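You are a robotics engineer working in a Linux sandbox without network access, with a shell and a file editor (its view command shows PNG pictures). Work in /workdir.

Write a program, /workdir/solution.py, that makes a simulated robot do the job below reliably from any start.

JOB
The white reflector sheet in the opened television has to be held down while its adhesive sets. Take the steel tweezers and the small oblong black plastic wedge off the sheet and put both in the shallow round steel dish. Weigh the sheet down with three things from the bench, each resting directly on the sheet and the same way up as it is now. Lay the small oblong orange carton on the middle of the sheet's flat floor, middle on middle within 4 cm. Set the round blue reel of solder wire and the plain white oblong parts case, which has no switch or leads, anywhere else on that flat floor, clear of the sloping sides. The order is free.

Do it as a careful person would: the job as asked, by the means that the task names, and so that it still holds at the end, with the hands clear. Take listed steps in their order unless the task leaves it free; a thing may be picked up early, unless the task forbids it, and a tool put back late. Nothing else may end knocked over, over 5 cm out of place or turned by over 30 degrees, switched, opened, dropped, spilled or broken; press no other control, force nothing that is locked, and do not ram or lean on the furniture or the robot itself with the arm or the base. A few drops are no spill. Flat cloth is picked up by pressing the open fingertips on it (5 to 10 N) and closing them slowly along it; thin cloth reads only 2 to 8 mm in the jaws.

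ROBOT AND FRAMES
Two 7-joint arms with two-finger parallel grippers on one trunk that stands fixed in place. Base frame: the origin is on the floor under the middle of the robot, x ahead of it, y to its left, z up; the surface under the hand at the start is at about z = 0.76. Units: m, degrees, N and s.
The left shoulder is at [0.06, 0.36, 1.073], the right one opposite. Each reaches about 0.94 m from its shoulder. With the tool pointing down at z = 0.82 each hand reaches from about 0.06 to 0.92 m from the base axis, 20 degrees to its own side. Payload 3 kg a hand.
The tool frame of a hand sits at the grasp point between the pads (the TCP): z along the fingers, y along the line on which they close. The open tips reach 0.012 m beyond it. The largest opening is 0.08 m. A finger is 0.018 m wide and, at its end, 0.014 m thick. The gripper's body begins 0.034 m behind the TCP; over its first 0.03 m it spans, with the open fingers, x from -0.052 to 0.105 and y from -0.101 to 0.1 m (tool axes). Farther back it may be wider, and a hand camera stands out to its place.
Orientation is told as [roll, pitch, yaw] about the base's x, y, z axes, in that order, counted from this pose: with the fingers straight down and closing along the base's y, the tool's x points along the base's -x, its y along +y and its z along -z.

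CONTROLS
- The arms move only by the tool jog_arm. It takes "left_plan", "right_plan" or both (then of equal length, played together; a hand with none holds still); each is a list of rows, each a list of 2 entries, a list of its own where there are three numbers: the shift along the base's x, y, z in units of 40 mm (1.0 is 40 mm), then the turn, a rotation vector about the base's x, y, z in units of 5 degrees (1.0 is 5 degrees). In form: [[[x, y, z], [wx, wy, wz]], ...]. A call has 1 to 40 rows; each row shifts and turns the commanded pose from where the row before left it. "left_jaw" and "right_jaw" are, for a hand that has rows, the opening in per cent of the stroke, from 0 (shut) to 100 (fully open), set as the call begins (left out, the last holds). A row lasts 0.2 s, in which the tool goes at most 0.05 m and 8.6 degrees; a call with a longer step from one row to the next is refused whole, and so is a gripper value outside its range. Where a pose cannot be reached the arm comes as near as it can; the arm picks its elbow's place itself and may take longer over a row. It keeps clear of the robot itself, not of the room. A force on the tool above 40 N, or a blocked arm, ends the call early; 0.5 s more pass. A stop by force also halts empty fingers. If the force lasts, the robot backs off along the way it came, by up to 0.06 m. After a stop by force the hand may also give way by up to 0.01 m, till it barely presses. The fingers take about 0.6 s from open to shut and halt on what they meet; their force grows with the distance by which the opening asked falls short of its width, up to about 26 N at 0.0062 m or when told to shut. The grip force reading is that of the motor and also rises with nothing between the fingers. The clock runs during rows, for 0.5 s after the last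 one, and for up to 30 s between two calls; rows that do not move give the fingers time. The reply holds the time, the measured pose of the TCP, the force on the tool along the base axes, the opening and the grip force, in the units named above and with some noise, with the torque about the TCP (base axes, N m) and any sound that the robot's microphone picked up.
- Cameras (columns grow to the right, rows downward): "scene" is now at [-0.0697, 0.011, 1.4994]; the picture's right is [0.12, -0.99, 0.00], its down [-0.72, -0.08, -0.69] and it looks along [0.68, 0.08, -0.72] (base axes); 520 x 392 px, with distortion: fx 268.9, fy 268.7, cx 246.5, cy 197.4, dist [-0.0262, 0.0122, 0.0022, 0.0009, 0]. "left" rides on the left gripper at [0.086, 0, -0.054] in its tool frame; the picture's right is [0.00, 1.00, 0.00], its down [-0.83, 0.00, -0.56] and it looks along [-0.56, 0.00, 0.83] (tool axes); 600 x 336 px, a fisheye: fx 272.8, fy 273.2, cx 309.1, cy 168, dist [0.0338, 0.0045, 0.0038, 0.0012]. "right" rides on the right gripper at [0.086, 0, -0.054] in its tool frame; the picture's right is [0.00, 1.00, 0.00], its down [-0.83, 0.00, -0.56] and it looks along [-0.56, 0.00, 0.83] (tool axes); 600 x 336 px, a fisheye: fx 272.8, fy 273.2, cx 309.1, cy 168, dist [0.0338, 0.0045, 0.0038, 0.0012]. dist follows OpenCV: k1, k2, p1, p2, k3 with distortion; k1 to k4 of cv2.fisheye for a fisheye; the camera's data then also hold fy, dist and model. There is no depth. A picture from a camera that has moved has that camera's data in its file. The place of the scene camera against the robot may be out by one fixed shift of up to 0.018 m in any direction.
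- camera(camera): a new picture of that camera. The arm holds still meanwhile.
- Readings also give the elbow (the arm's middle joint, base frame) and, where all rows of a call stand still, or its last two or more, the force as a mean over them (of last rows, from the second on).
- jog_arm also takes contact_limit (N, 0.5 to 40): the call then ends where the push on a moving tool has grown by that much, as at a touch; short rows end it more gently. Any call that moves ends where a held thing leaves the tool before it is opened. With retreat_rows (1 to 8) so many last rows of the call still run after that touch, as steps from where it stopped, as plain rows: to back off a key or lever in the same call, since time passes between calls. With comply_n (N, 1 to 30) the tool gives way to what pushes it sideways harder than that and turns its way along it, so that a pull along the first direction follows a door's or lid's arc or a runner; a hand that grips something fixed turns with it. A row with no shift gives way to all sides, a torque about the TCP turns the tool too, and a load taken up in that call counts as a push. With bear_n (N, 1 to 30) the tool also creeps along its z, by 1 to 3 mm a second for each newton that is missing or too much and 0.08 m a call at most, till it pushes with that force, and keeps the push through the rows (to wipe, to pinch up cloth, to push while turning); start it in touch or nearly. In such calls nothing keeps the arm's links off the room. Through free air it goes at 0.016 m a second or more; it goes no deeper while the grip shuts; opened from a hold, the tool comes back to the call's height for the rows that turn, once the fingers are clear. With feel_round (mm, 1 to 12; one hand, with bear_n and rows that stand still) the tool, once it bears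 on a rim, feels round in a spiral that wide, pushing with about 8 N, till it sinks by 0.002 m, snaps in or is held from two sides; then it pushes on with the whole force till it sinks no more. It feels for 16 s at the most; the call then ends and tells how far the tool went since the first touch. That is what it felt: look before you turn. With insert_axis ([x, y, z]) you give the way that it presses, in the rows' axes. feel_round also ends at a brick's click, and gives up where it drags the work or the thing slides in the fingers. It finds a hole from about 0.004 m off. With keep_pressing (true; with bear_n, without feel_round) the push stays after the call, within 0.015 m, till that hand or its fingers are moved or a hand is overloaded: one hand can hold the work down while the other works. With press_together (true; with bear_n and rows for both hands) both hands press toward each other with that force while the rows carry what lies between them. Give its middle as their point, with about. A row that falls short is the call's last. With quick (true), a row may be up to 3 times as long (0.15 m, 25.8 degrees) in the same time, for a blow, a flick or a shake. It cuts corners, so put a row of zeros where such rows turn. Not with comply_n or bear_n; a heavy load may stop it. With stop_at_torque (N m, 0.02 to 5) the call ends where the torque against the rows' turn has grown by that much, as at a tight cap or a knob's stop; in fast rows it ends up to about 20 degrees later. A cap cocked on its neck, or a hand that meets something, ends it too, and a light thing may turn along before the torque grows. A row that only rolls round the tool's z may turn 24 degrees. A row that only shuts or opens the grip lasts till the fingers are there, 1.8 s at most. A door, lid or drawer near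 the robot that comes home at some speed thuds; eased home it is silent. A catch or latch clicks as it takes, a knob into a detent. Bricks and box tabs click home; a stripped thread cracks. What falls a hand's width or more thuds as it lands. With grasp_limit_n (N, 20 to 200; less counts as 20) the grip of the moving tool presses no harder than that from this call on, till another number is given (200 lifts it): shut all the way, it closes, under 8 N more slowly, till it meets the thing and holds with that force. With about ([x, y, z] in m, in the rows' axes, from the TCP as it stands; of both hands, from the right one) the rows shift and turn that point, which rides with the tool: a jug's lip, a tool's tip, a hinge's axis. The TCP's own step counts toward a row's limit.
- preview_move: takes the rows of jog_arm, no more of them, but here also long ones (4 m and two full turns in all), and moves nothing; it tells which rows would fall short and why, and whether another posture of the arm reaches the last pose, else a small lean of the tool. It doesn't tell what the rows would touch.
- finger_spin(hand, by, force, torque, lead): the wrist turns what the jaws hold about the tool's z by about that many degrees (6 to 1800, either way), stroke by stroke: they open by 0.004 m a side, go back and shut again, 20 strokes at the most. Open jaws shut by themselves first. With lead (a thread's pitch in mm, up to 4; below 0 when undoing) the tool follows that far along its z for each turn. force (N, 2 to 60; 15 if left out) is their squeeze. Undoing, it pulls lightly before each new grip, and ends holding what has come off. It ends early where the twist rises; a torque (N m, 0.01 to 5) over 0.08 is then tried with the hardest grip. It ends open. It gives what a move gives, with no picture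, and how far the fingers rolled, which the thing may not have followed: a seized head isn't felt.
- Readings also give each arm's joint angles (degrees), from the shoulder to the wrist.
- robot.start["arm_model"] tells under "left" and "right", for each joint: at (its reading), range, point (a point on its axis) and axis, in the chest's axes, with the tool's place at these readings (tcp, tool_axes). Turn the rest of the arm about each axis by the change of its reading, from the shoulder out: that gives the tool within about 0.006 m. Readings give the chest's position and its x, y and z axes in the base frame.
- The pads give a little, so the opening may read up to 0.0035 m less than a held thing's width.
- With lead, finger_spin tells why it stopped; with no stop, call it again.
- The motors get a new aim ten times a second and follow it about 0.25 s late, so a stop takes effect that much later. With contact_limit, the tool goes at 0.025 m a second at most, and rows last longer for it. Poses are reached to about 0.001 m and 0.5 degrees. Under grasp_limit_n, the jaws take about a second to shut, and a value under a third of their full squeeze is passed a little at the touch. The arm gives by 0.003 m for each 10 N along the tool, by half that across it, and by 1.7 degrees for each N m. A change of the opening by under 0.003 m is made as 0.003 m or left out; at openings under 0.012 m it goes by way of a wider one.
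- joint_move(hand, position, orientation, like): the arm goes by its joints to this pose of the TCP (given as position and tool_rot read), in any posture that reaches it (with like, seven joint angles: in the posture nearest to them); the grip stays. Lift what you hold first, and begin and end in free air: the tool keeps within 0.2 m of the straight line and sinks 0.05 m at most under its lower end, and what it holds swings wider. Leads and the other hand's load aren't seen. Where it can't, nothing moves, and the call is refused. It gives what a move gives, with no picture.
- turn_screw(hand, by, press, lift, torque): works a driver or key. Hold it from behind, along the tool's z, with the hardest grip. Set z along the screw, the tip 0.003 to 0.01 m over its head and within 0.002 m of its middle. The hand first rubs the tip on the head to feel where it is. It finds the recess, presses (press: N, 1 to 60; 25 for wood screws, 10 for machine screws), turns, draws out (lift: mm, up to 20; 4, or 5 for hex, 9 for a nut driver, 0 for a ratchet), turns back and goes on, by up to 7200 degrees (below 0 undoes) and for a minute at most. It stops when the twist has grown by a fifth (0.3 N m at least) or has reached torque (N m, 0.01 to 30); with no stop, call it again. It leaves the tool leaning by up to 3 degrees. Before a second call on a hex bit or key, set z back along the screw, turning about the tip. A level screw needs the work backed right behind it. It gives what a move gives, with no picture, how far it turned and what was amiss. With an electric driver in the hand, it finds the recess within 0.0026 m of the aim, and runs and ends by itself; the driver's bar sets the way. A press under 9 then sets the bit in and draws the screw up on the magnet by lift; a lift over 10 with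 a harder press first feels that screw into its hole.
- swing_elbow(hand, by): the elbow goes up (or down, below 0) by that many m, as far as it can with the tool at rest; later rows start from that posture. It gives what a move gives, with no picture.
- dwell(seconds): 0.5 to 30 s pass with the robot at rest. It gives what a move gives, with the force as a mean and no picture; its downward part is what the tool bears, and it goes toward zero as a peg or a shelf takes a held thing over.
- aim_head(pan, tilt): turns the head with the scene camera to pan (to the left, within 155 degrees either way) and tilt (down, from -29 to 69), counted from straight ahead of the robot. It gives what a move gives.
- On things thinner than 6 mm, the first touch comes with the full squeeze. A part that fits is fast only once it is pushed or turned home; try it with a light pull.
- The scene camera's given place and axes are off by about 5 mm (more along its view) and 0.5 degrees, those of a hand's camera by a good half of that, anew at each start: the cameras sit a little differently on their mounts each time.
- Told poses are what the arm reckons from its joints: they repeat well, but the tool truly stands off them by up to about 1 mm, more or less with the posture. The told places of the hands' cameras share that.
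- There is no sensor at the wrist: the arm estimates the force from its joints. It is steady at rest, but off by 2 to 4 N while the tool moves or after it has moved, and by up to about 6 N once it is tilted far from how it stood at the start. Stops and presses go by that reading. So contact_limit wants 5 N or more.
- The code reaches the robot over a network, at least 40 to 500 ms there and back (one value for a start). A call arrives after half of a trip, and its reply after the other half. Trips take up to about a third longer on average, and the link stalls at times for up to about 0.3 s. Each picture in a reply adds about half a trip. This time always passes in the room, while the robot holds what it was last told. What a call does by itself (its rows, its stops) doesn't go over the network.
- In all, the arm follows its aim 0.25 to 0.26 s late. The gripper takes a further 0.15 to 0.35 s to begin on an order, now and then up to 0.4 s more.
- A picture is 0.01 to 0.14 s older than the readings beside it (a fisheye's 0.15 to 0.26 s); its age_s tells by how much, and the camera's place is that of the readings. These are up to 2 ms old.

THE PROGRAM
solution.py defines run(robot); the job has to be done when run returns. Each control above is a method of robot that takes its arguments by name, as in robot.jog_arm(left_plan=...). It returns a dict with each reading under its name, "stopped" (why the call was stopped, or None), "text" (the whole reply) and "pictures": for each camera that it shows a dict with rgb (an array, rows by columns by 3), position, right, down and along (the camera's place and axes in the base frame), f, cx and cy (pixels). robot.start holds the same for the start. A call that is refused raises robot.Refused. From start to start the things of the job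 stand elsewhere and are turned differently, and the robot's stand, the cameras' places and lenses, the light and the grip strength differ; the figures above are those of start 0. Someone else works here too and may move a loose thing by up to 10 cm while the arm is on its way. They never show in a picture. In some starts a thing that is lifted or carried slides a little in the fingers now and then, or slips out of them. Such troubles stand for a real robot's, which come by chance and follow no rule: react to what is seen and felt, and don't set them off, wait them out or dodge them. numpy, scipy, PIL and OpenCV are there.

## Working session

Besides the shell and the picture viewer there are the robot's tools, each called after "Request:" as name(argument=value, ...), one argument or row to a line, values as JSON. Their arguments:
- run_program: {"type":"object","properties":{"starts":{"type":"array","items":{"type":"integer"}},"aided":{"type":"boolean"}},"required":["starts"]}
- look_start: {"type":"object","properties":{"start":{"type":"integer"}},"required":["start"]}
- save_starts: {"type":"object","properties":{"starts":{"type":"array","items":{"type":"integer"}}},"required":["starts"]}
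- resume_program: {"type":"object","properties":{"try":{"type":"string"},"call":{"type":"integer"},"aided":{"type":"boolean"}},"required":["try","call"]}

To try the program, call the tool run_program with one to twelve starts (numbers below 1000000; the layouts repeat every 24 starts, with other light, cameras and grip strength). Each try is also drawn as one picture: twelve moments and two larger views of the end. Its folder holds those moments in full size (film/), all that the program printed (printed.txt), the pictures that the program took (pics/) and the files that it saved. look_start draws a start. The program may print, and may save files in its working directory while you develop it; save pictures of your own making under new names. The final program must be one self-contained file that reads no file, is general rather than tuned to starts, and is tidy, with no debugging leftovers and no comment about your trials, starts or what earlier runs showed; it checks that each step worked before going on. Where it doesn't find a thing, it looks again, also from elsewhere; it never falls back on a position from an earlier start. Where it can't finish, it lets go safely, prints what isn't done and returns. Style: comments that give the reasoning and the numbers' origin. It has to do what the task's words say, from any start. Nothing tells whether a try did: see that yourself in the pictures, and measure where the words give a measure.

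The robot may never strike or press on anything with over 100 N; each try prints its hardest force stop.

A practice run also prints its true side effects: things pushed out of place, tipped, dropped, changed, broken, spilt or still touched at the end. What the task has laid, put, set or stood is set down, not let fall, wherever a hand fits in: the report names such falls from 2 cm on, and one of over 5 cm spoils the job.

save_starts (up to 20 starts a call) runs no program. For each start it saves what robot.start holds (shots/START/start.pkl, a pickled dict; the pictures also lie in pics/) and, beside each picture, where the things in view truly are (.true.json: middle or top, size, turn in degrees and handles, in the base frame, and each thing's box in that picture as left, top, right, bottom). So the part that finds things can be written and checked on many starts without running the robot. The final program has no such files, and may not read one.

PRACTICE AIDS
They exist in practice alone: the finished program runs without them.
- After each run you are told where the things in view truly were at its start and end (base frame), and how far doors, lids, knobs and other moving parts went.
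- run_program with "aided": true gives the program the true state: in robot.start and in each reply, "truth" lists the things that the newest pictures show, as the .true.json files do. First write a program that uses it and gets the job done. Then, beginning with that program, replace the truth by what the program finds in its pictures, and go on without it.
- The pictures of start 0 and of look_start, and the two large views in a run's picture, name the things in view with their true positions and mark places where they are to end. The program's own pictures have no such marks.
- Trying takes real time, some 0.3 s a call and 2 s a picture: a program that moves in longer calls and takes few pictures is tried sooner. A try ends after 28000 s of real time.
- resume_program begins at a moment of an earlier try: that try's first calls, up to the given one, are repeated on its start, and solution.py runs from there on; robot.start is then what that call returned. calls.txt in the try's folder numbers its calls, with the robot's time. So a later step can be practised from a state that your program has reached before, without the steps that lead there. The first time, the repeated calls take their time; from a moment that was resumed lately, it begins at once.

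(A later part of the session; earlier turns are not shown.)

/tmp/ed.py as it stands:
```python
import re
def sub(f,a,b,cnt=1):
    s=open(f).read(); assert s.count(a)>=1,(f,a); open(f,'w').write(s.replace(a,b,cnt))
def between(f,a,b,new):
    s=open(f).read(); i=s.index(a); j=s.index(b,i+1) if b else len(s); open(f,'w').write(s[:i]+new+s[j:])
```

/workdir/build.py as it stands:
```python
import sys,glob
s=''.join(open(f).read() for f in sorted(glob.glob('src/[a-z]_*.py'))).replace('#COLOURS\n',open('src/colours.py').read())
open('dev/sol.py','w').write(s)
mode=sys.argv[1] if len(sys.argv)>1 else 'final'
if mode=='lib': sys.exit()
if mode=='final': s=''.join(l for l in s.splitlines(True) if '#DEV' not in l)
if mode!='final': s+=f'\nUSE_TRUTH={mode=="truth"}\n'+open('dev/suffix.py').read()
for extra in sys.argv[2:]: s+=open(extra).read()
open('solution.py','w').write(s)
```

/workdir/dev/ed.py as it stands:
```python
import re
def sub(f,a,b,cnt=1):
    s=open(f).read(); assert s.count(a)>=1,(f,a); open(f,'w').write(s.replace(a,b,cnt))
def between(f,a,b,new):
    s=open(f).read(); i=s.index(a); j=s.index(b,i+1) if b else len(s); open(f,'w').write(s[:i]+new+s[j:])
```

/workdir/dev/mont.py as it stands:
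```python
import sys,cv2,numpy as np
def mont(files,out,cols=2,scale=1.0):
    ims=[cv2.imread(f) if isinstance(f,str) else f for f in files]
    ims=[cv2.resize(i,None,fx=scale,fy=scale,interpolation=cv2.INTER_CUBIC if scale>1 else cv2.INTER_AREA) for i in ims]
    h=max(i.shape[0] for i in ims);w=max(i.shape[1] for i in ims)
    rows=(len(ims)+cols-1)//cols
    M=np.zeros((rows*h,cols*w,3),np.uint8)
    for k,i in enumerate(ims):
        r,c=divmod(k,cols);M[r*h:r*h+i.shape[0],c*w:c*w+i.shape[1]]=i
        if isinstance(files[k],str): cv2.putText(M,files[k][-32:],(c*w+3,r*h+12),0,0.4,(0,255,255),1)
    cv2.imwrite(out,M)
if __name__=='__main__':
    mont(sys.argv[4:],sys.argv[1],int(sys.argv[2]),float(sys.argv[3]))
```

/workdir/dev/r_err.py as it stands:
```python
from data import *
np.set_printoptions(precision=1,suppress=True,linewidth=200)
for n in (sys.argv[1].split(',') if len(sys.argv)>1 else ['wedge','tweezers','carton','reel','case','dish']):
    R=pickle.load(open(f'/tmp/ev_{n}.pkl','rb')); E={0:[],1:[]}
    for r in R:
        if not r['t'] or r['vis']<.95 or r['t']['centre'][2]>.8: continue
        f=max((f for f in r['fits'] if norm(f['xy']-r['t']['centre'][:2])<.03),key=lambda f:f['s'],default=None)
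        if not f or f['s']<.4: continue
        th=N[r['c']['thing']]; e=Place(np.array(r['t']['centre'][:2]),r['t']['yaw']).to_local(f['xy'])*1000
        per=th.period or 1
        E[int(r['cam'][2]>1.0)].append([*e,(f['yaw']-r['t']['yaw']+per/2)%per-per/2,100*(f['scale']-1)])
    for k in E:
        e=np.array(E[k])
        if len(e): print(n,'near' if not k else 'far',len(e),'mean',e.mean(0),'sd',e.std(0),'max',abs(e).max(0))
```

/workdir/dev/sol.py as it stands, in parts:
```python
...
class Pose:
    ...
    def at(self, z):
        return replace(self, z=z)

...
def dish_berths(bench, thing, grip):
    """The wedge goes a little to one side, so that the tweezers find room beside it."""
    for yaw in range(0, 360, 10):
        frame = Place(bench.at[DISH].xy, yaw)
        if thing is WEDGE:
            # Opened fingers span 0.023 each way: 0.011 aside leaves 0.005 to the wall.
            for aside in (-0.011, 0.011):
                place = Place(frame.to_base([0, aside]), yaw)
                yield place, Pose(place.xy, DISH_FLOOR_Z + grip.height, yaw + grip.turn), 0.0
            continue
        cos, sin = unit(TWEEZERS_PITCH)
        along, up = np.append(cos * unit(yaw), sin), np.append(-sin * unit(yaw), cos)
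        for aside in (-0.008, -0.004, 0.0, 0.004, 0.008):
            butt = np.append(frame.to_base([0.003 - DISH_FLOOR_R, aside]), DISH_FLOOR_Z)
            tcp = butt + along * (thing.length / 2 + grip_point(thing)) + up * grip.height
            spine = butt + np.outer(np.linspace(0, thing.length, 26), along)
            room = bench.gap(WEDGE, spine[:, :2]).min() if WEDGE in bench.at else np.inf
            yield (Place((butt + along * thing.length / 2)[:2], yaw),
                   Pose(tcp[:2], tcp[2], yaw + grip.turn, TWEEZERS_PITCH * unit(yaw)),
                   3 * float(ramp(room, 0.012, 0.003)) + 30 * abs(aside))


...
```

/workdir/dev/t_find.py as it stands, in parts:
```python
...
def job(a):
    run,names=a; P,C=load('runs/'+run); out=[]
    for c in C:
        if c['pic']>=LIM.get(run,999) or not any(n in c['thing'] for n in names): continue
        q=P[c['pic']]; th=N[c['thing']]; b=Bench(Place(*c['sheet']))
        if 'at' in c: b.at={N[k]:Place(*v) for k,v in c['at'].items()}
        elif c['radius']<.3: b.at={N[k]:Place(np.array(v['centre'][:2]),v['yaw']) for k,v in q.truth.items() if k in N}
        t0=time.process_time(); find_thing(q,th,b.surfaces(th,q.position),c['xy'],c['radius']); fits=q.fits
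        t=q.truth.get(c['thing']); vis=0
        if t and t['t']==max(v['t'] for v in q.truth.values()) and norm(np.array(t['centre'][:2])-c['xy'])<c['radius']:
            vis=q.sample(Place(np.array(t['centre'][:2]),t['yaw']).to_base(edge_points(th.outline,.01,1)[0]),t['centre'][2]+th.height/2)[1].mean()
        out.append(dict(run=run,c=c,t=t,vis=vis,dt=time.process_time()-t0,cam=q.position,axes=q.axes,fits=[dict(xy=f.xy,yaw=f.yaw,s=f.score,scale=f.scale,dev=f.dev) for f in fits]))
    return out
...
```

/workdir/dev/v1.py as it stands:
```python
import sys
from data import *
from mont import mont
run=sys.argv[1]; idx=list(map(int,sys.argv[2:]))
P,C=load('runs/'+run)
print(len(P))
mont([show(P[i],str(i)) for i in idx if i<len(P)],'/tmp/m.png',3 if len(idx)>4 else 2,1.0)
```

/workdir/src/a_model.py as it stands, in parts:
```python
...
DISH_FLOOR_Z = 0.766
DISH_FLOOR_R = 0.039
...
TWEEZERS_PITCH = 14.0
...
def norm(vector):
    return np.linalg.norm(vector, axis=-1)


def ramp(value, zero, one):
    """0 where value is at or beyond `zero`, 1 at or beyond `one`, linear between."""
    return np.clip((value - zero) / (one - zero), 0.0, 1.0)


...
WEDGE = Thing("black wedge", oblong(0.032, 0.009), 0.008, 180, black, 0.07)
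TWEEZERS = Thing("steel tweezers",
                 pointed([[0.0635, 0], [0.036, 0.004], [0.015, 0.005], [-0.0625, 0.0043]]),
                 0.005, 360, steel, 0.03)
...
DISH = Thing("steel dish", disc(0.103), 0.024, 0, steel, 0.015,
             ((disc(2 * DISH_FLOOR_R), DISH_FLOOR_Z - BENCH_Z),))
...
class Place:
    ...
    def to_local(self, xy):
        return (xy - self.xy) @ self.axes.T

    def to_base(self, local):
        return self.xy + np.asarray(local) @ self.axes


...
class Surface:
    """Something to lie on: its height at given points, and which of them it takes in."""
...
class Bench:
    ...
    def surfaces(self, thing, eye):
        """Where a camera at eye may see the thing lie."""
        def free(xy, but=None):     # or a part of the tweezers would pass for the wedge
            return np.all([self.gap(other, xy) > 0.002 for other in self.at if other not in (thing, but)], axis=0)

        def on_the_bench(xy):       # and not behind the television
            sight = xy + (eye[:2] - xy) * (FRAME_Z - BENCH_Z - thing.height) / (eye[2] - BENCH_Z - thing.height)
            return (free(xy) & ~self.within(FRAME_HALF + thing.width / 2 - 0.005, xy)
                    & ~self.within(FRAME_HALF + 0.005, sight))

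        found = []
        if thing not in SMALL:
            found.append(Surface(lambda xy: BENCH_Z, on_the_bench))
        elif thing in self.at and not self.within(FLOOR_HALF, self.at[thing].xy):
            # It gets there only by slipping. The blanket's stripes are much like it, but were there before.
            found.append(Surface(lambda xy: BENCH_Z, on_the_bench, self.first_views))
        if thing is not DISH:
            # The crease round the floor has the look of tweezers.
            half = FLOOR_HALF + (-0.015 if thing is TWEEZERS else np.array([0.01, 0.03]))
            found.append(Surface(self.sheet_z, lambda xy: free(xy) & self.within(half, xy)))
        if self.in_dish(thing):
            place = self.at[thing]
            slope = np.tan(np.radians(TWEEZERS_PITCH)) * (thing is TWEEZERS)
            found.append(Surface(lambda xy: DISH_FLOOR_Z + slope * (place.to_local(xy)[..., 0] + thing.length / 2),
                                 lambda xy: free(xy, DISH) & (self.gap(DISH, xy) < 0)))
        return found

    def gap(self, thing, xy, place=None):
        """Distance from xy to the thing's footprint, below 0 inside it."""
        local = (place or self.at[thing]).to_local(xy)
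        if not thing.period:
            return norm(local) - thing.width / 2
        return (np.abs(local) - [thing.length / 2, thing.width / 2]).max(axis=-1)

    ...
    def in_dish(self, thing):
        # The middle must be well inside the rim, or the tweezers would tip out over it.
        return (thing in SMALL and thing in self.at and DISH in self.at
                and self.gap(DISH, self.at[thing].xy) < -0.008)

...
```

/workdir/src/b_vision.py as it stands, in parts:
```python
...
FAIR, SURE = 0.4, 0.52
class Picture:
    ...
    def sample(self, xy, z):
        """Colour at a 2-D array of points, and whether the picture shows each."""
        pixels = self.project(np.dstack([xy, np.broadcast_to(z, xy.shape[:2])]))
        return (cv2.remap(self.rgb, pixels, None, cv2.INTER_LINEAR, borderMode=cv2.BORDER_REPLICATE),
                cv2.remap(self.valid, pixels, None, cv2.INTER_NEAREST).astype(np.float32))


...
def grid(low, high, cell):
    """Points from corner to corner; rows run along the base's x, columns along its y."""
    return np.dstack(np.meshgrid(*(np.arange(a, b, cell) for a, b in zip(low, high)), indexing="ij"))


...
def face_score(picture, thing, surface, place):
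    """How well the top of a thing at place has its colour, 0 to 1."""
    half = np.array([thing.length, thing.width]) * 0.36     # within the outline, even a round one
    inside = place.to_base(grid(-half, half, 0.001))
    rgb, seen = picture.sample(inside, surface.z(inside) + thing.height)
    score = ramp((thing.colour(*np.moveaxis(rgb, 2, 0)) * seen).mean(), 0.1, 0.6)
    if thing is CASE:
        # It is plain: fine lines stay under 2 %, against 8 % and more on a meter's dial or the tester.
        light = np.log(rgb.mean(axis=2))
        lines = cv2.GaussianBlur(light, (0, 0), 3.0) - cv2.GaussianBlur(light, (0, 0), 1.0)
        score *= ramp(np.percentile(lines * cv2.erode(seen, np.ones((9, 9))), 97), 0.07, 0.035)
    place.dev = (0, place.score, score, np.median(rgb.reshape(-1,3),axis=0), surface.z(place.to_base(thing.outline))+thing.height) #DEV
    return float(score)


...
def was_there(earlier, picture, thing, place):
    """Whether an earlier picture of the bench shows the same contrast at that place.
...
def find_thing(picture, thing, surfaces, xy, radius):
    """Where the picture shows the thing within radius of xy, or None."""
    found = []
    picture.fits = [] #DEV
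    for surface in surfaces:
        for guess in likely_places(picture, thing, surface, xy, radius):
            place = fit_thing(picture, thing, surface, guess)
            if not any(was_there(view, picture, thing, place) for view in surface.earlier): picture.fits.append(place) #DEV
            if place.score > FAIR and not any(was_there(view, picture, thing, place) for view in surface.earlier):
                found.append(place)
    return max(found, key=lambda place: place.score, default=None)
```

```bash
cd /workdir && for s in 52 56; do grep -E "FIND (black|steel tw)|PICK|PRINT|CONFIRM|SURVEY" runs/013_start$s/log.txt | head -26 | sed -E 's/FIND (black|steel) //; s/ +/ /g; s/, /,/g; s/ [0-9.]+s$//; s/true .*//' | cut -c1-90; echo; done; python3 dev/v1.py 013_start56 8 9 10 11; cp /tmp/m.png /tmp/m1.png
```

```text
 11.9 SURVEY 
 15.1 wedge pic 1 r 0.4 [0.4488 0.1304] 87 s=0.59 err=[0.8 0.4] 
 15.1 tweezers pic 1 r 0.4 [0.4405 0.2415] 356 s=0.66 err=[ 1.5 -0.5] 
 25.5 wedge pic 2 r 0.4 none 
 25.5 tweezers pic 2 r 0.4 none 
 36.4 wedge pic 3 r 0.4 [0.4489 0.127 ] 85 s=0.81 err=[ 0.9 -3. ] 
 36.4 tweezers pic 3 r 0.4 none 
 45.3 wedge pic 4 r 0.4 none 
 45.3 tweezers pic 4 r 0.4 none 
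 54.6 wedge pic 5 r 0.13 [0.4483 0.1298] 87 s=0.68 err=[ 0.3 -0.2] 
 58.2 wedge pic 6 r 0.13 [0.4481 0.1302] 89 s=0.77 err=[0.1 0.2] 
 59.9 PICK right black wedge 
 83.8 CONFIRM right black wedge
 86.4 wedge pic 8 r 0.05 [ 0.4928 -0.1668] 169 s=0.54 err=[ 0.8 -41.8] 
 93.2 wedge pic 9 r 0.13 none 
 96.9 wedge pic 10 r 0.2 none 
 101.7 wedge pic 11 r 0.2 none 
 108.1 wedge pic 12 r 0.2 none 
 118.5 wedge pic 13 r 0.2 none 
 118.5 SURVEY 
 123.5 wedge pic 14 r 0.4 none 
 128.0 wedge pic 15 r 0.4 none 
 135.6 wedge pic 16 r 0.4 none 
 139.8 wedge pic 17 r 0.4 none 
 144.6 wedge pic 18 r 0.4 none 
 148.4 wedge pic 19 r 0.4 none 

 12.7 SURVEY 
 16.2 wedge pic 1 r 0.4 [0.3977 0.1293] 90 s=0.59 err=[-0.3 -0.7] 
 16.2 tweezers pic 1 r 0.4 [0.3887 0.2418] 356 s=0.63 err=[-0.3 -0.2] 
 25.5 wedge pic 2 r 0.4 none 
 25.5 tweezers pic 2 r 0.4 none 
 36.8 wedge pic 3 r 0.4 [0.3988 0.1259] 87 s=0.82 err=[ 0.8 -4.1] 
 36.8 tweezers pic 3 r 0.4 none 
 45.8 wedge pic 4 r 0.4 none 
 45.8 tweezers pic 4 r 0.4 none 
 55.5 wedge pic 5 r 0.13 [0.3973 0.13 ] 89 s=0.77 err=[-0.7 -0. ] 
 59.6 wedge pic 6 r 0.13 [0.3973 0.1311] 90 s=0.71 err=[-0.7 1.1] 
 61.7 PICK right black wedge 
 89.2 CONFIRM right black wedge
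 92.1 wedge pic 8 r 0.05 none 
 97.9 wedge pic 9 r 0.2 [ 0.4115 -0.1226] 118 s=0.63 err=[-27.5 -20.6] 
 106.3 wedge pic 10 r 0.13 none 
 112.7 wedge pic 11 r 0.2 none 
 118.1 wedge pic 12 r 0.2 none 
 125.2 wedge pic 13 r 0.2 none 
 136.1 wedge pic 14 r 0.2 none 
 136.1 SURVEY 
 141.5 wedge pic 15 r 0.4 [0.318 0.0381] -3 s=0.44 err=[-121. 140.1] 
 146.3 wedge pic 16 r 0.4 none 
 154.3 wedge pic 17 r 0.4 none 
 159.0 wedge pic 18 r 0.4 none 
 164.0 wedge pic 19 r 0.4 none 

248
```

View /tmp/m1.png

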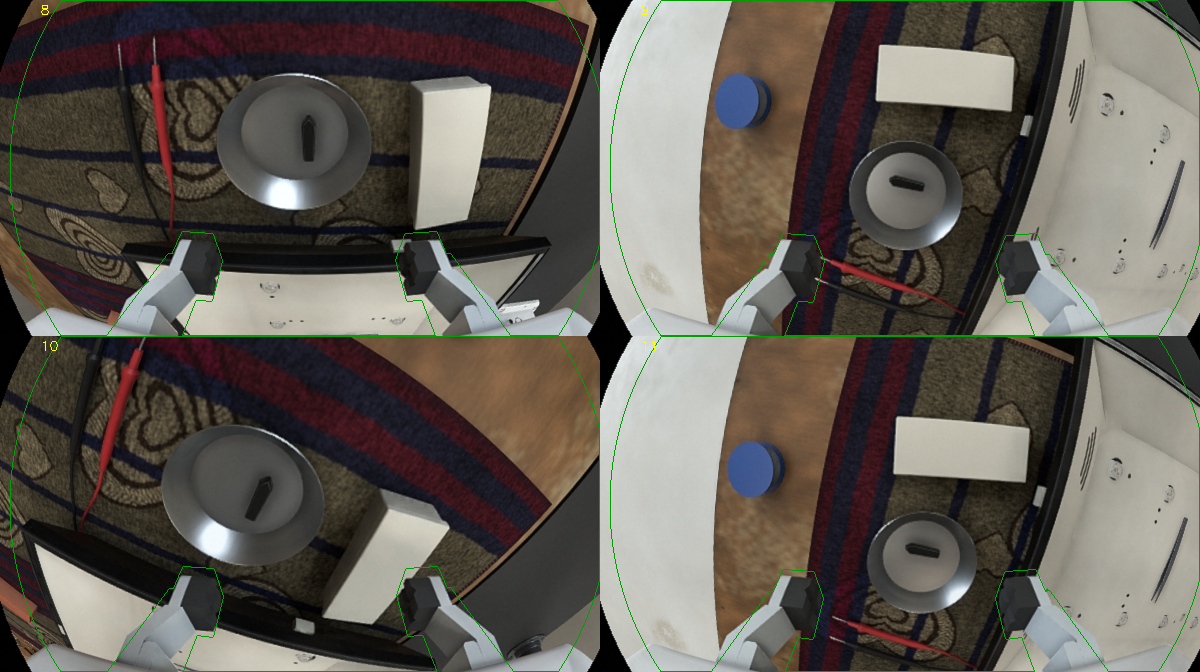

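```bash
cd /workdir && cat > /tmp/e.py <<'E'
import sys; sys.path.insert(0,'dev')
from ed import *
f='src/a_model.py'
between(f,'''        if self.in_dish(thing):
            place = self.at[thing]''','''        return found''','''        if thing is WEDGE and DISH in self.at:
            found.append(Surface(lambda xy: DISH_FLOOR_Z,
                                 lambda xy: free(xy, DISH) & (norm(xy - self.at[DISH].xy) < DISH_FLOOR_R - 0.006)))
        if thing is TWEEZERS and thing in self.at and DISH in self.at:
            place, slope = self.at[thing], np.tan(np.radians(TWEEZERS_PITCH))
            found.append(Surface(lambda xy: DISH_FLOOR_Z + slope * np.clip(
                                     place.to_local(xy)[..., 0] + thing.length / 2, 0, thing.length),
                                 lambda xy: self.gap(DISH, xy) < 0.002))
''')
f='src/b_vision.py'
sub(f,'''    place.dev = (0,''','''    if thing is WEDGE:
        # Past its ends the ground is about as light as beside it; a dark stripe goes on.
        beyond = np.add([[0.023, 0], [-0.023, 0], [0, 0.011], [0, -0.011]], np.linspace(-0.002, 0.002, 5)[:, None, None])
        around = picture.sample(place.to_base(beyond), surface.z(place.xy) + thing.height / 2)[0].mean(axis=(0, 2))
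        lighter = np.log(around / rgb.mean())
        score *= ramp(lighter[:2].min() / max(lighter[2:].mean(), 0.2), 0.25, 0.5)
    place.dev = (0,''')
between(f,'''            if not any(was_there''','''    return max(found''','''            if surface.holds(place.xy) and not any(was_there(view, picture, thing, place) for view in surface.earlier): picture.fits.append(place) #DEV
            if (place.score > FAIR and surface.holds(place.xy)
                    and not any(was_there(view, picture, thing, place) for view in surface.earlier)):
                found.append(place)
''')
f='dev/t_find.py'
sub(f,'''        t0=time''','''        if 'at' in c:
            b.first_views=tuple(P[1:5]) if c['pic']>4 else ()
        t0=time''')
sub(f,"LIM={","LIM={'013_start52':45,'013_start56':45,")
E
python3 /tmp/e.py; python3 build.py lib; (cat dev/runs.txt; ls runs | grep -E '^01[23]') | tr '\n' ' ' > /tmp/r; cp /tmp/r dev/runs.txt; python3 dev/t_find.py wedge;  python3 dev/r_err.py wedge; python3 dev/r_find.py wedge 8 | cut -c1-70
```

```text
wedge near 69 mean [-1.7  0.3 -0.  -1.1] sd [1.9 0.8 1.5 1.8] max [4.7 2.5 6.5 3. ]
wedge far 62 mean [ 0.5 -0.  -0.2 -1.4] sd [2.  1.3 3.1 2. ] max [ 9.   5.3 15.6  3. ]
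wedge 133 true pct [0.   0.24 0.52 0.65] false [0.05 0.35 0.51] time 0
   T 007_start2 35 0.00 None
   T 008_start3 6 0.00 [0.   0.76 0.  ] [0.1  0.1  0.09]
   T 008_start12 27 0.00 None
   T 012_start6 1 0.00 None
   T 013_start50 6 0.21 [0.   0.62 0.34] [0.16 0.16 0.16]
   T 008_start3 25 0.23 [0.   0.29 0.78] [0.31 0.31 0.31]
   T 007_start2 27 0.24 [0.   0.24 1.  ] [0.43 0.43 0.45]
   T 007_start2 19 0.24 [0.   0.24 1.  ] [0.38 0.39 0.41]
   F 008_start3 5 0.51 [0.   0.51 1.  ] [0.36 0.35 0.37]
   F 007_start11 0 0.44 [0.   0.44 1.  ] [0.44 0.44 0.42]
   F 008_start15 6 0.43 [0.   0.43 1.  ] [0.18 0.18 0.17]
   F 011_start6w 0 0.41 [0.   0.41 1.  ] [0.4  0.39 0.43]
   F 011_start5w 0 0.40 [0.  0.4 1. ] [0.37 0.38 0.43]
   F 013_start56 25 0.40 [0.  0.4 1. ] [0.45 0.45 0.48]
   F 013_start50 3 0.39 [0.   0.39 1.  ] [0.28 0.28 0.29]
   F 013_start48 6 0.39 [0.   0.39 1.  ] [0.3  0.29 0.27]
```

View /tmp/m.png

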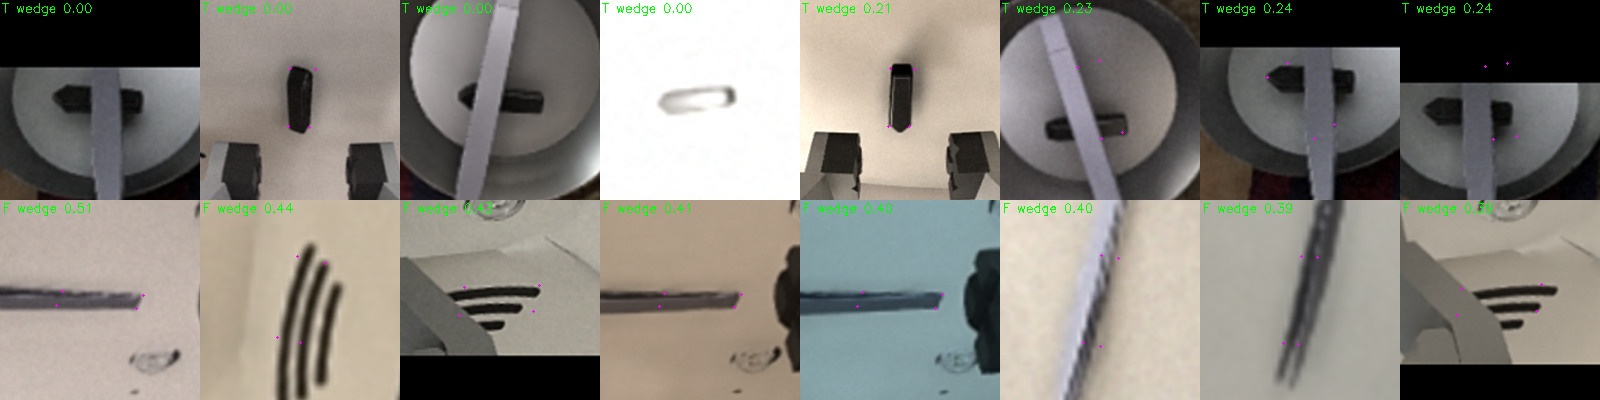

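```bash
cd /workdir && cat > /tmp/e.py <<'E'
import sys; sys.path.insert(0,'dev')
from ed import *
f='src/b_vision.py'
between(f,'''        # Past its ends the ground''','''    place.dev = (0,''','''        # Within 0.018 of each end comes a stretch of light ground; a dark stripe goes on.
        strip = place.to_base(grid([-0.034, -0.014], [0.034, 0.014], 0.001))
        light = picture.sample(strip, surface.z(place.xy) + thing.height)[0].mean(axis=2)
        lighter = np.log(cv2.blur(light, (3, 3)) / np.percentile(rgb.mean(axis=2), 25))
        darkest = lighter[:, 7:-7].min(axis=1)
        beside = max(np.median(lighter[:, [0, -1]]), 0.2)
        score *= ramp(min(darkest[:18].max(), darkest[-18:].max()) / beside, 0.45, 0.65)
''')
E
python3 /tmp/e.py; python3 build.py lib; python3 dev/t_find.py wedge;  python3 dev/r_find.py wedge 16 | cut -c1-50 | paste - - 
```

```text
wedge 133 true pct [0.   0.31 0.57 0.68] false [0.	   T 007_start2 35 0.00 None
   T 008_start12 27 0.00 None	   T 012_start6 1 0.00 None
   T 008_start3 25 0.23 [0.   0.29 0.77] [0.31 0.3	   T 007_start2 27 0.24 [0.   0.24 1.  ] [0.43 0.4
   T 007_start2 19 0.24 [0.   0.24 1.  ] [0.38 0.3	   T 007_start11 25 0.29 [0.   0.29 1.  ] [0.11 0.
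   T 007_start11 42 0.32 [0.   0.32 1.  ] [0.1 0.1	   T 012_start5 8 0.33 [0.   0.33 1.  ] [0.09 0.1 
   T 012_start5 8 0.33 [0.   0.33 1.  ] [0.09 0.1 	   T 013_start51 8 0.34 [0.   0.34 1.  ] [0.1 0.1 
   T 007_start11 46 0.34 [0.   0.34 1.  ] [0.11 0.	   T 008_start11 25 0.35 [0.   0.35 1.  ] [0.1  0.
   T 011_start5w 3 0.35 [0.   0.35 1.  ] [0.09 0.1	   T 013_start57 8 0.36 [0.   0.36 1.  ] [0.49 0.5
   T 011_start6w 3 0.39 [0.   0.39 1.  ] [0.11 0.1	   F 008_start15 6 0.43 [0.   0.43 1.  ] [0.18 0.1
   F 013_start48 6 0.39 [0.   0.39 1.  ] [0.3  0.2	   F 008_start0 6 0.38 [0.   0.38 1.  ] [0.27 0.27
   F 007_start2 35 0.37 [0.   0.37 1.  ] [0.05 0.0	   F 008_start12 27 0.30 [0.  0.3 1. ] [0.26 0.26 
   F 007_start2 19 0.29 [0.   0.4  0.73] [0.05 0.0	   F 013_start52 44 0.28 [0.   0.31 0.91] [0.75 0.
   F 013_start52 41 0.27 [0.   0.3  0.89] [0.07 0.	   F 013_start52 39 0.26 [0.   0.26 1.  ] [0.08 0.
   F 008_start7 4 0.23 [0.   0.24 0.94] [0.74 0.72	   F 007_start2 3 0.20 [0.  0.2 1. ] [0.71 0.7  0.
   F 013_start56 25 0.19 [0.   0.27 0.68] [0.64 0.	   F 013_start56 6 0.17 [0.   0.27 0.63] [0.18 0.1
   F 013_start56 42 0.16 [0.   0.21 0.76] [0.79 0.	   F 012_start5 9 0.15 [0.   0.15 1.  ] [0.3  0.26
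   F 008_start15 3 0.13 [0.   0.19 0.66] [0.55 0.5	
```

View /tmp/m.png

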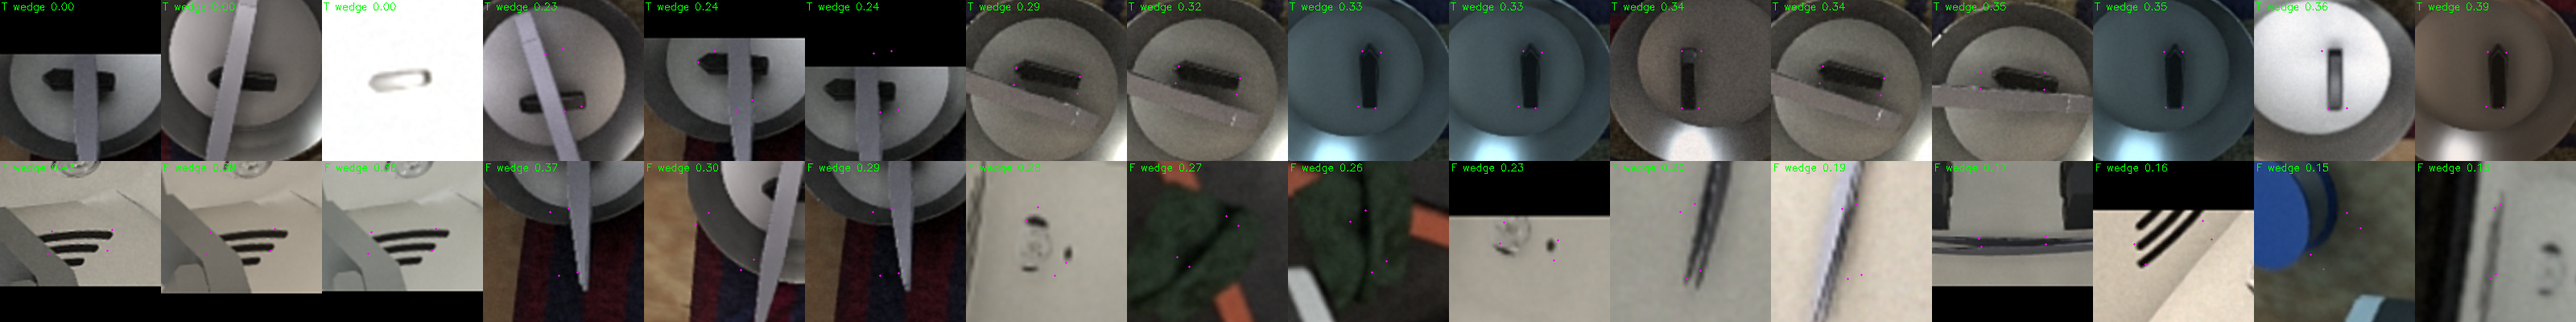

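```bash
cd /workdir && wc -l src/*.py && cat src/c_arm.py
```

```text
  245 src/a_model.py
  305 src/b_vision.py
  229 src/c_arm.py
   32 src/colours.py
  217 src/d_plan.py
  369 src/e_job.py
 1397 total


# ------------------------------------------------------------------- the arms

OPEN = 0.080                # the largest opening
TIP = 0.012                 # the fingertips reach this far beyond the TCP
FINGER = 0.014              # and are this thick
# Things are carried, and looked at, with the TCP at this height: a held box
# passes 0.02 over the frame, and what lies below is in the middle of the picture.
CARRY_Z = 0.860
HOVER = 0.030               # over a grip's pose: the tips are then 0.012 over the highest thing
# Upper arm and forearm span 0.720 when straight; 0.003 less keeps the elbow bent.
ARM_SPAN = 0.717
WRIST_BACK, WRIST_ASIDE = 0.207, 0.088      # from the TCP to the wrist's centre
UPRIGHT_REACH = 0.795       # from the shoulder, fingers straight down, by these figures
# Nearer to the shoulder than this the elbow is folded to its stop and has to swing out.
FOLDED_REACH = 0.32
DOWN = np.diag([-1.0, 1.0, -1.0])           # tool axes at roll = pitch = yaw = 0
STILL = [[0.0, 0.0, 0.0], [0.0, 0.0, 0.0]]


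@dataclass
class Pose:
    """A pose of the TCP. Yaw counts on past 180, as the wrist's last joint does."""
    xy: np.ndarray
    z: float
    yaw: float
    # The way the fingers point off the vertical: a level direction times degrees.
    lean: np.ndarray = field(default_factory=lambda: np.zeros(2))

    @property
    def position(self):
        return np.append(self.xy, self.z)

    @property
    def turn(self):
        swing = Rotation.from_rotvec([self.lean[1], -self.lean[0], 0], degrees=True)
        return swing * Rotation.from_euler("z", self.yaw, degrees=True)

    def to_base(self, tool_points):
        return self.position + np.asarray(tool_points) @ (self.turn.as_matrix() @ DOWN).T

    def at(self, z):
        return replace(self, z=z)

    def overhead(self):
        """At carrying height, without a lean that would turn the camera away from the ground."""
        return Pose(self.xy, CARRY_Z, self.yaw, self.lean * (self.lean @ unit(self.yaw) < 0))


def hand_points(opening):
    """Points on the hand's underside in the tool frame: (fingers, body with camera)."""
    half = opening / 2
    # A finger thickens to 0.027 toward its root.
    profile = [(half, TIP), (half + FINGER / 2, TIP), *np.linspace((half + FINGER, TIP), (half + 0.027, -0.024), 10)]
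    fingers = [(x, side * y, z) for x in (-0.009, 0, 0.009) for side in (-1, 1) for y, z in profile]
    body = list(product((-0.052, -0.02, 0.01, 0.035), np.linspace(-0.101, 0.101, 17), [-0.034]))
    camera = list(product(np.linspace(0.05, 0.105, 5), (-0.02, 0, 0.02), [-0.034]))
    return np.array(fingers), np.array(body + camera)


class Arm:
    def __init__(self, robot, side):
        self.robot, self.side = robot, side
        self.sign = 1 if side == "left" else -1
        self.reply = robot.start
        shoulder = np.add(self.reply["chest position"], self.reply["arm_model"][side]["point"][0])
        self.shoulder, self.shoulder_z = shoulder[:2], shoulder[2]
        self.pose = self.measured_pose()
        self.held = None
        self.white = self.offset = None     # of its camera, from the first picture

    @property
    def opening(self):
        return self.reply[f"{self.side}_width"]

    def measured_pose(self):
        position = np.array(self.reply[f"{self.side}_position"])
        turn = Rotation.from_euler("xyz", self.reply[f"{self.side}_tool_rot"], degrees=True)
        fingers = turn.apply([0, 0, -1])
        lean = unit(bearing(fingers)) * np.degrees(np.arccos(min(1.0, -fingers[2])))
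        pose = Pose(position[:2], position[2], 0.0, lean)
        yaw = bearing((pose.turn.inv() * turn).apply([1, 0, 0]))
        # The last joint tells which of the equal angles the wrist is really wound to.
        wound = self.heading(pose.xy) + self.sign * self.reply[f"{self.side}_joint angles"][6]
        return replace(pose, yaw=yaw + 360 * round((wound - yaw) / 360))

    def heading(self, xy):
        return bearing(xy - self.shoulder)

    def radius(self, xy):
        return norm(xy - self.shoulder)

    def reach(self, z, lean):
        """How far from the shoulder the TCP gets with the fingers leaning outward."""
        cos, sin = unit(lean)
        drop = self.shoulder_z - (z + WRIST_BACK * cos - WRIST_ASIDE * sin)
        return np.sqrt(ARM_SPAN ** 2 - drop ** 2) + WRIST_BACK * sin + WRIST_ASIDE * cos

    def wound(self, pose):
        """The pose with its yaw as near as can be to the middle of the last joint (-45)."""
        middle = self.heading(pose.xy) - self.sign * 45
        return replace(pose, yaw=pose.yaw + 360 * round((middle - pose.yaw) / 360))

    def strain(self, pose):
        """A cost for a wound pose: near 0 where it is easy, infinite out of reach."""
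        radius = self.radius(pose.to_base([0, 0, -WRIST_BACK])[:2])
        twist = abs(pose.yaw - self.heading(pose.xy) + self.sign * 45)
        # The joint goes 164 each way; a swung elbow uses up to 15 of that.
        if radius > UPRIGHT_REACH or twist > 150:
            return np.inf
        return float(ramp(radius, 0.74, UPRIGHT_REACH) + 8 * ramp(radius, FOLDED_REACH, 0.2)
                     + ramp(twist, 120, 150) + twist / 600)

    def rows(self, start, end, step, turn):
        """Rows from start to end: straight, but round the shoulder, with soft ends."""
        angle = abs(end.yaw - start.yaw) + norm(end.lean - start.lean)
        count = int(np.ceil(max(norm(end.position - start.position) / step, angle / turn, 1)))
        nearest = min(self.radius(start.xy), self.radius(end.xy), FOLDED_REACH)
        rows, last = [], start
        for part in np.append((np.arange(count) + 0.5) / count, 1.0):
            xy = start.xy + part * (end.xy - start.xy)
            xy = self.shoulder + unit(self.heading(xy)) * max(self.radius(xy), nearest)
            pose = Pose(xy, start.z + part * (end.z - start.z), start.yaw + part * (end.yaw - start.yaw),
                        start.lean + part * (end.lean - start.lean))
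            spin = (pose.turn * last.turn.inv()).as_rotvec(degrees=True)
            rows.append([((pose.position - last.position) / 0.04).tolist(), (spin / 5).tolist()])
            last = pose
        return rows

    def can_follow(self, poses):
        """Ask the robot whether this chain of poses is in reach and clear of itself."""
        chain = [self.pose] + poses
        rows = [row for a, b in zip(chain, chain[1:]) for row in self.rows(a, b, 0.15, 45)]
        try:
            return "fall short" not in self.robot.preview_move(**{f"{self.side}_plan": rows})["text"]
        except self.robot.Refused:
            return False

    def play(self, rows, end, opening=None, **options):
        """Run rows that lead to end. False if the robot stopped them early."""
        if opening is not None:
            options[f"{self.side}_jaw"] = float(np.clip(100 * opening / OPEN, 0, 100))
        for first in range(0, len(rows), 40):
            self.reply = self.robot.jog_arm(**{f"{self.side}_plan": rows[first:first + 40]}, **options)
            self.pose = self.measured_pose()
            if self.reply["stopped"]:
                return False
        # Rows add to the commanded pose, which the reading misses by about
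        # 0.001: count on from the commanded one as long as the two agree.
        if self.is_at(end, 0.0025, 1.2):
            self.pose = end
        return True

    def is_at(self, pose, distance, angle):
        return (norm(self.pose.position - pose.position) < distance
                and np.degrees((self.pose.turn * pose.turn.inv()).magnitude()) < angle)

    def move(self, pose, opening=None):
        """Go through free air; more gently with a thing in the fingers."""
        step, turn = (0.028, 6.0) if self.held else (0.040, 8.0)
        for _ in range(2):      # a second go takes up what a long move fell short by
            finished = self.play(self.rows(self.pose, pose, step, turn), pose, opening)
            self.check_hold()
            if not finished:
                raise Trouble(f"the {self.side} arm was stopped: {self.reply['stopped']}")
            if self.is_at(pose, 0.004, 2.5):
                return
        raise Trouble(f"the {self.side} arm did not get to its pose")

    def rise(self):
        if self.pose.z < CARRY_Z - 0.004:
            self.move(self.pose.at(CARRY_Z))

    def travel(self, pose, opening=None):
        self.rise()
        self.move(pose, opening)

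    def park(self):
        """High up at its own side, out of the other arm's way and of the head's view."""
        pose = Pose(self.shoulder + 0.45 * unit(self.sign * 35), 1.08, self.sign * 20)
        if not self.is_at(pose, 0.01, 5):
            self.travel(pose)

    def feel_to(self, pose, force, step):
        """Move until the push on the tool has grown by force. True if it touched."""
        touched = not self.play(self.rows(self.pose, pose, step, 3.0), pose, contact_limit=force)
        self.check_hold()
        return touched

    def touch_down(self, pose, beyond, force=5):
        """Go down to a touch expected at pose. Returns how much higher it ended.

        The force reading jumps by up to 4 N as the arm sets off, so the quick
        part stops at 10 N. The last 0.006 go at 0.005 m/s: with the stop 0.25 s
        late, that presses little more than a millimetre too far.
        """
        if not self.feel_to(pose.at(pose.z + 0.006), 10, 0.005):
            self.feel_to(pose.at(pose.z - beyond), force, 0.001)
        return self.pose.z - pose.z

    def slide_along(self, poses):
        """Follow the poses at 0.025 m/s, as far under or over them as the tool now is.

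        Sliding a box takes about 5 N; at 18 N it has met something.
        """
        chain = [self.pose] + [pose.at(pose.z + self.pose.z - poses[0].z) for pose in poses[1:]]
        rows = [row for a, b in zip(chain, chain[1:]) for row in self.rows(a, b, 0.005, 2.0)]
        self.play(rows, chain[-1], contact_limit=18)

    def nudge(self, up):
        pose = self.pose.at(self.pose.z + up)
        self.play(self.rows(self.pose, pose, 0.002, 3.0), pose)

    def set_jaws(self, opening):
        # Five rows and the pause after them cover 0.75 s of delay and 0.6 s of stroke.
        self.play([STILL] * 5, self.pose, opening)

    def check_hold(self):
        if self.held and (self.opening < 0.4 * self.held.width
                          or "left the" in (self.reply["stopped"] or "")):
            thing, self.held = self.held, None
            raise Slipped(thing, self.pose.xy)


class Slipped(Trouble):
    def __init__(self, thing, xy):
        super().__init__(f"the {thing.name} slipped out of the fingers")
        self.xy = xy
```

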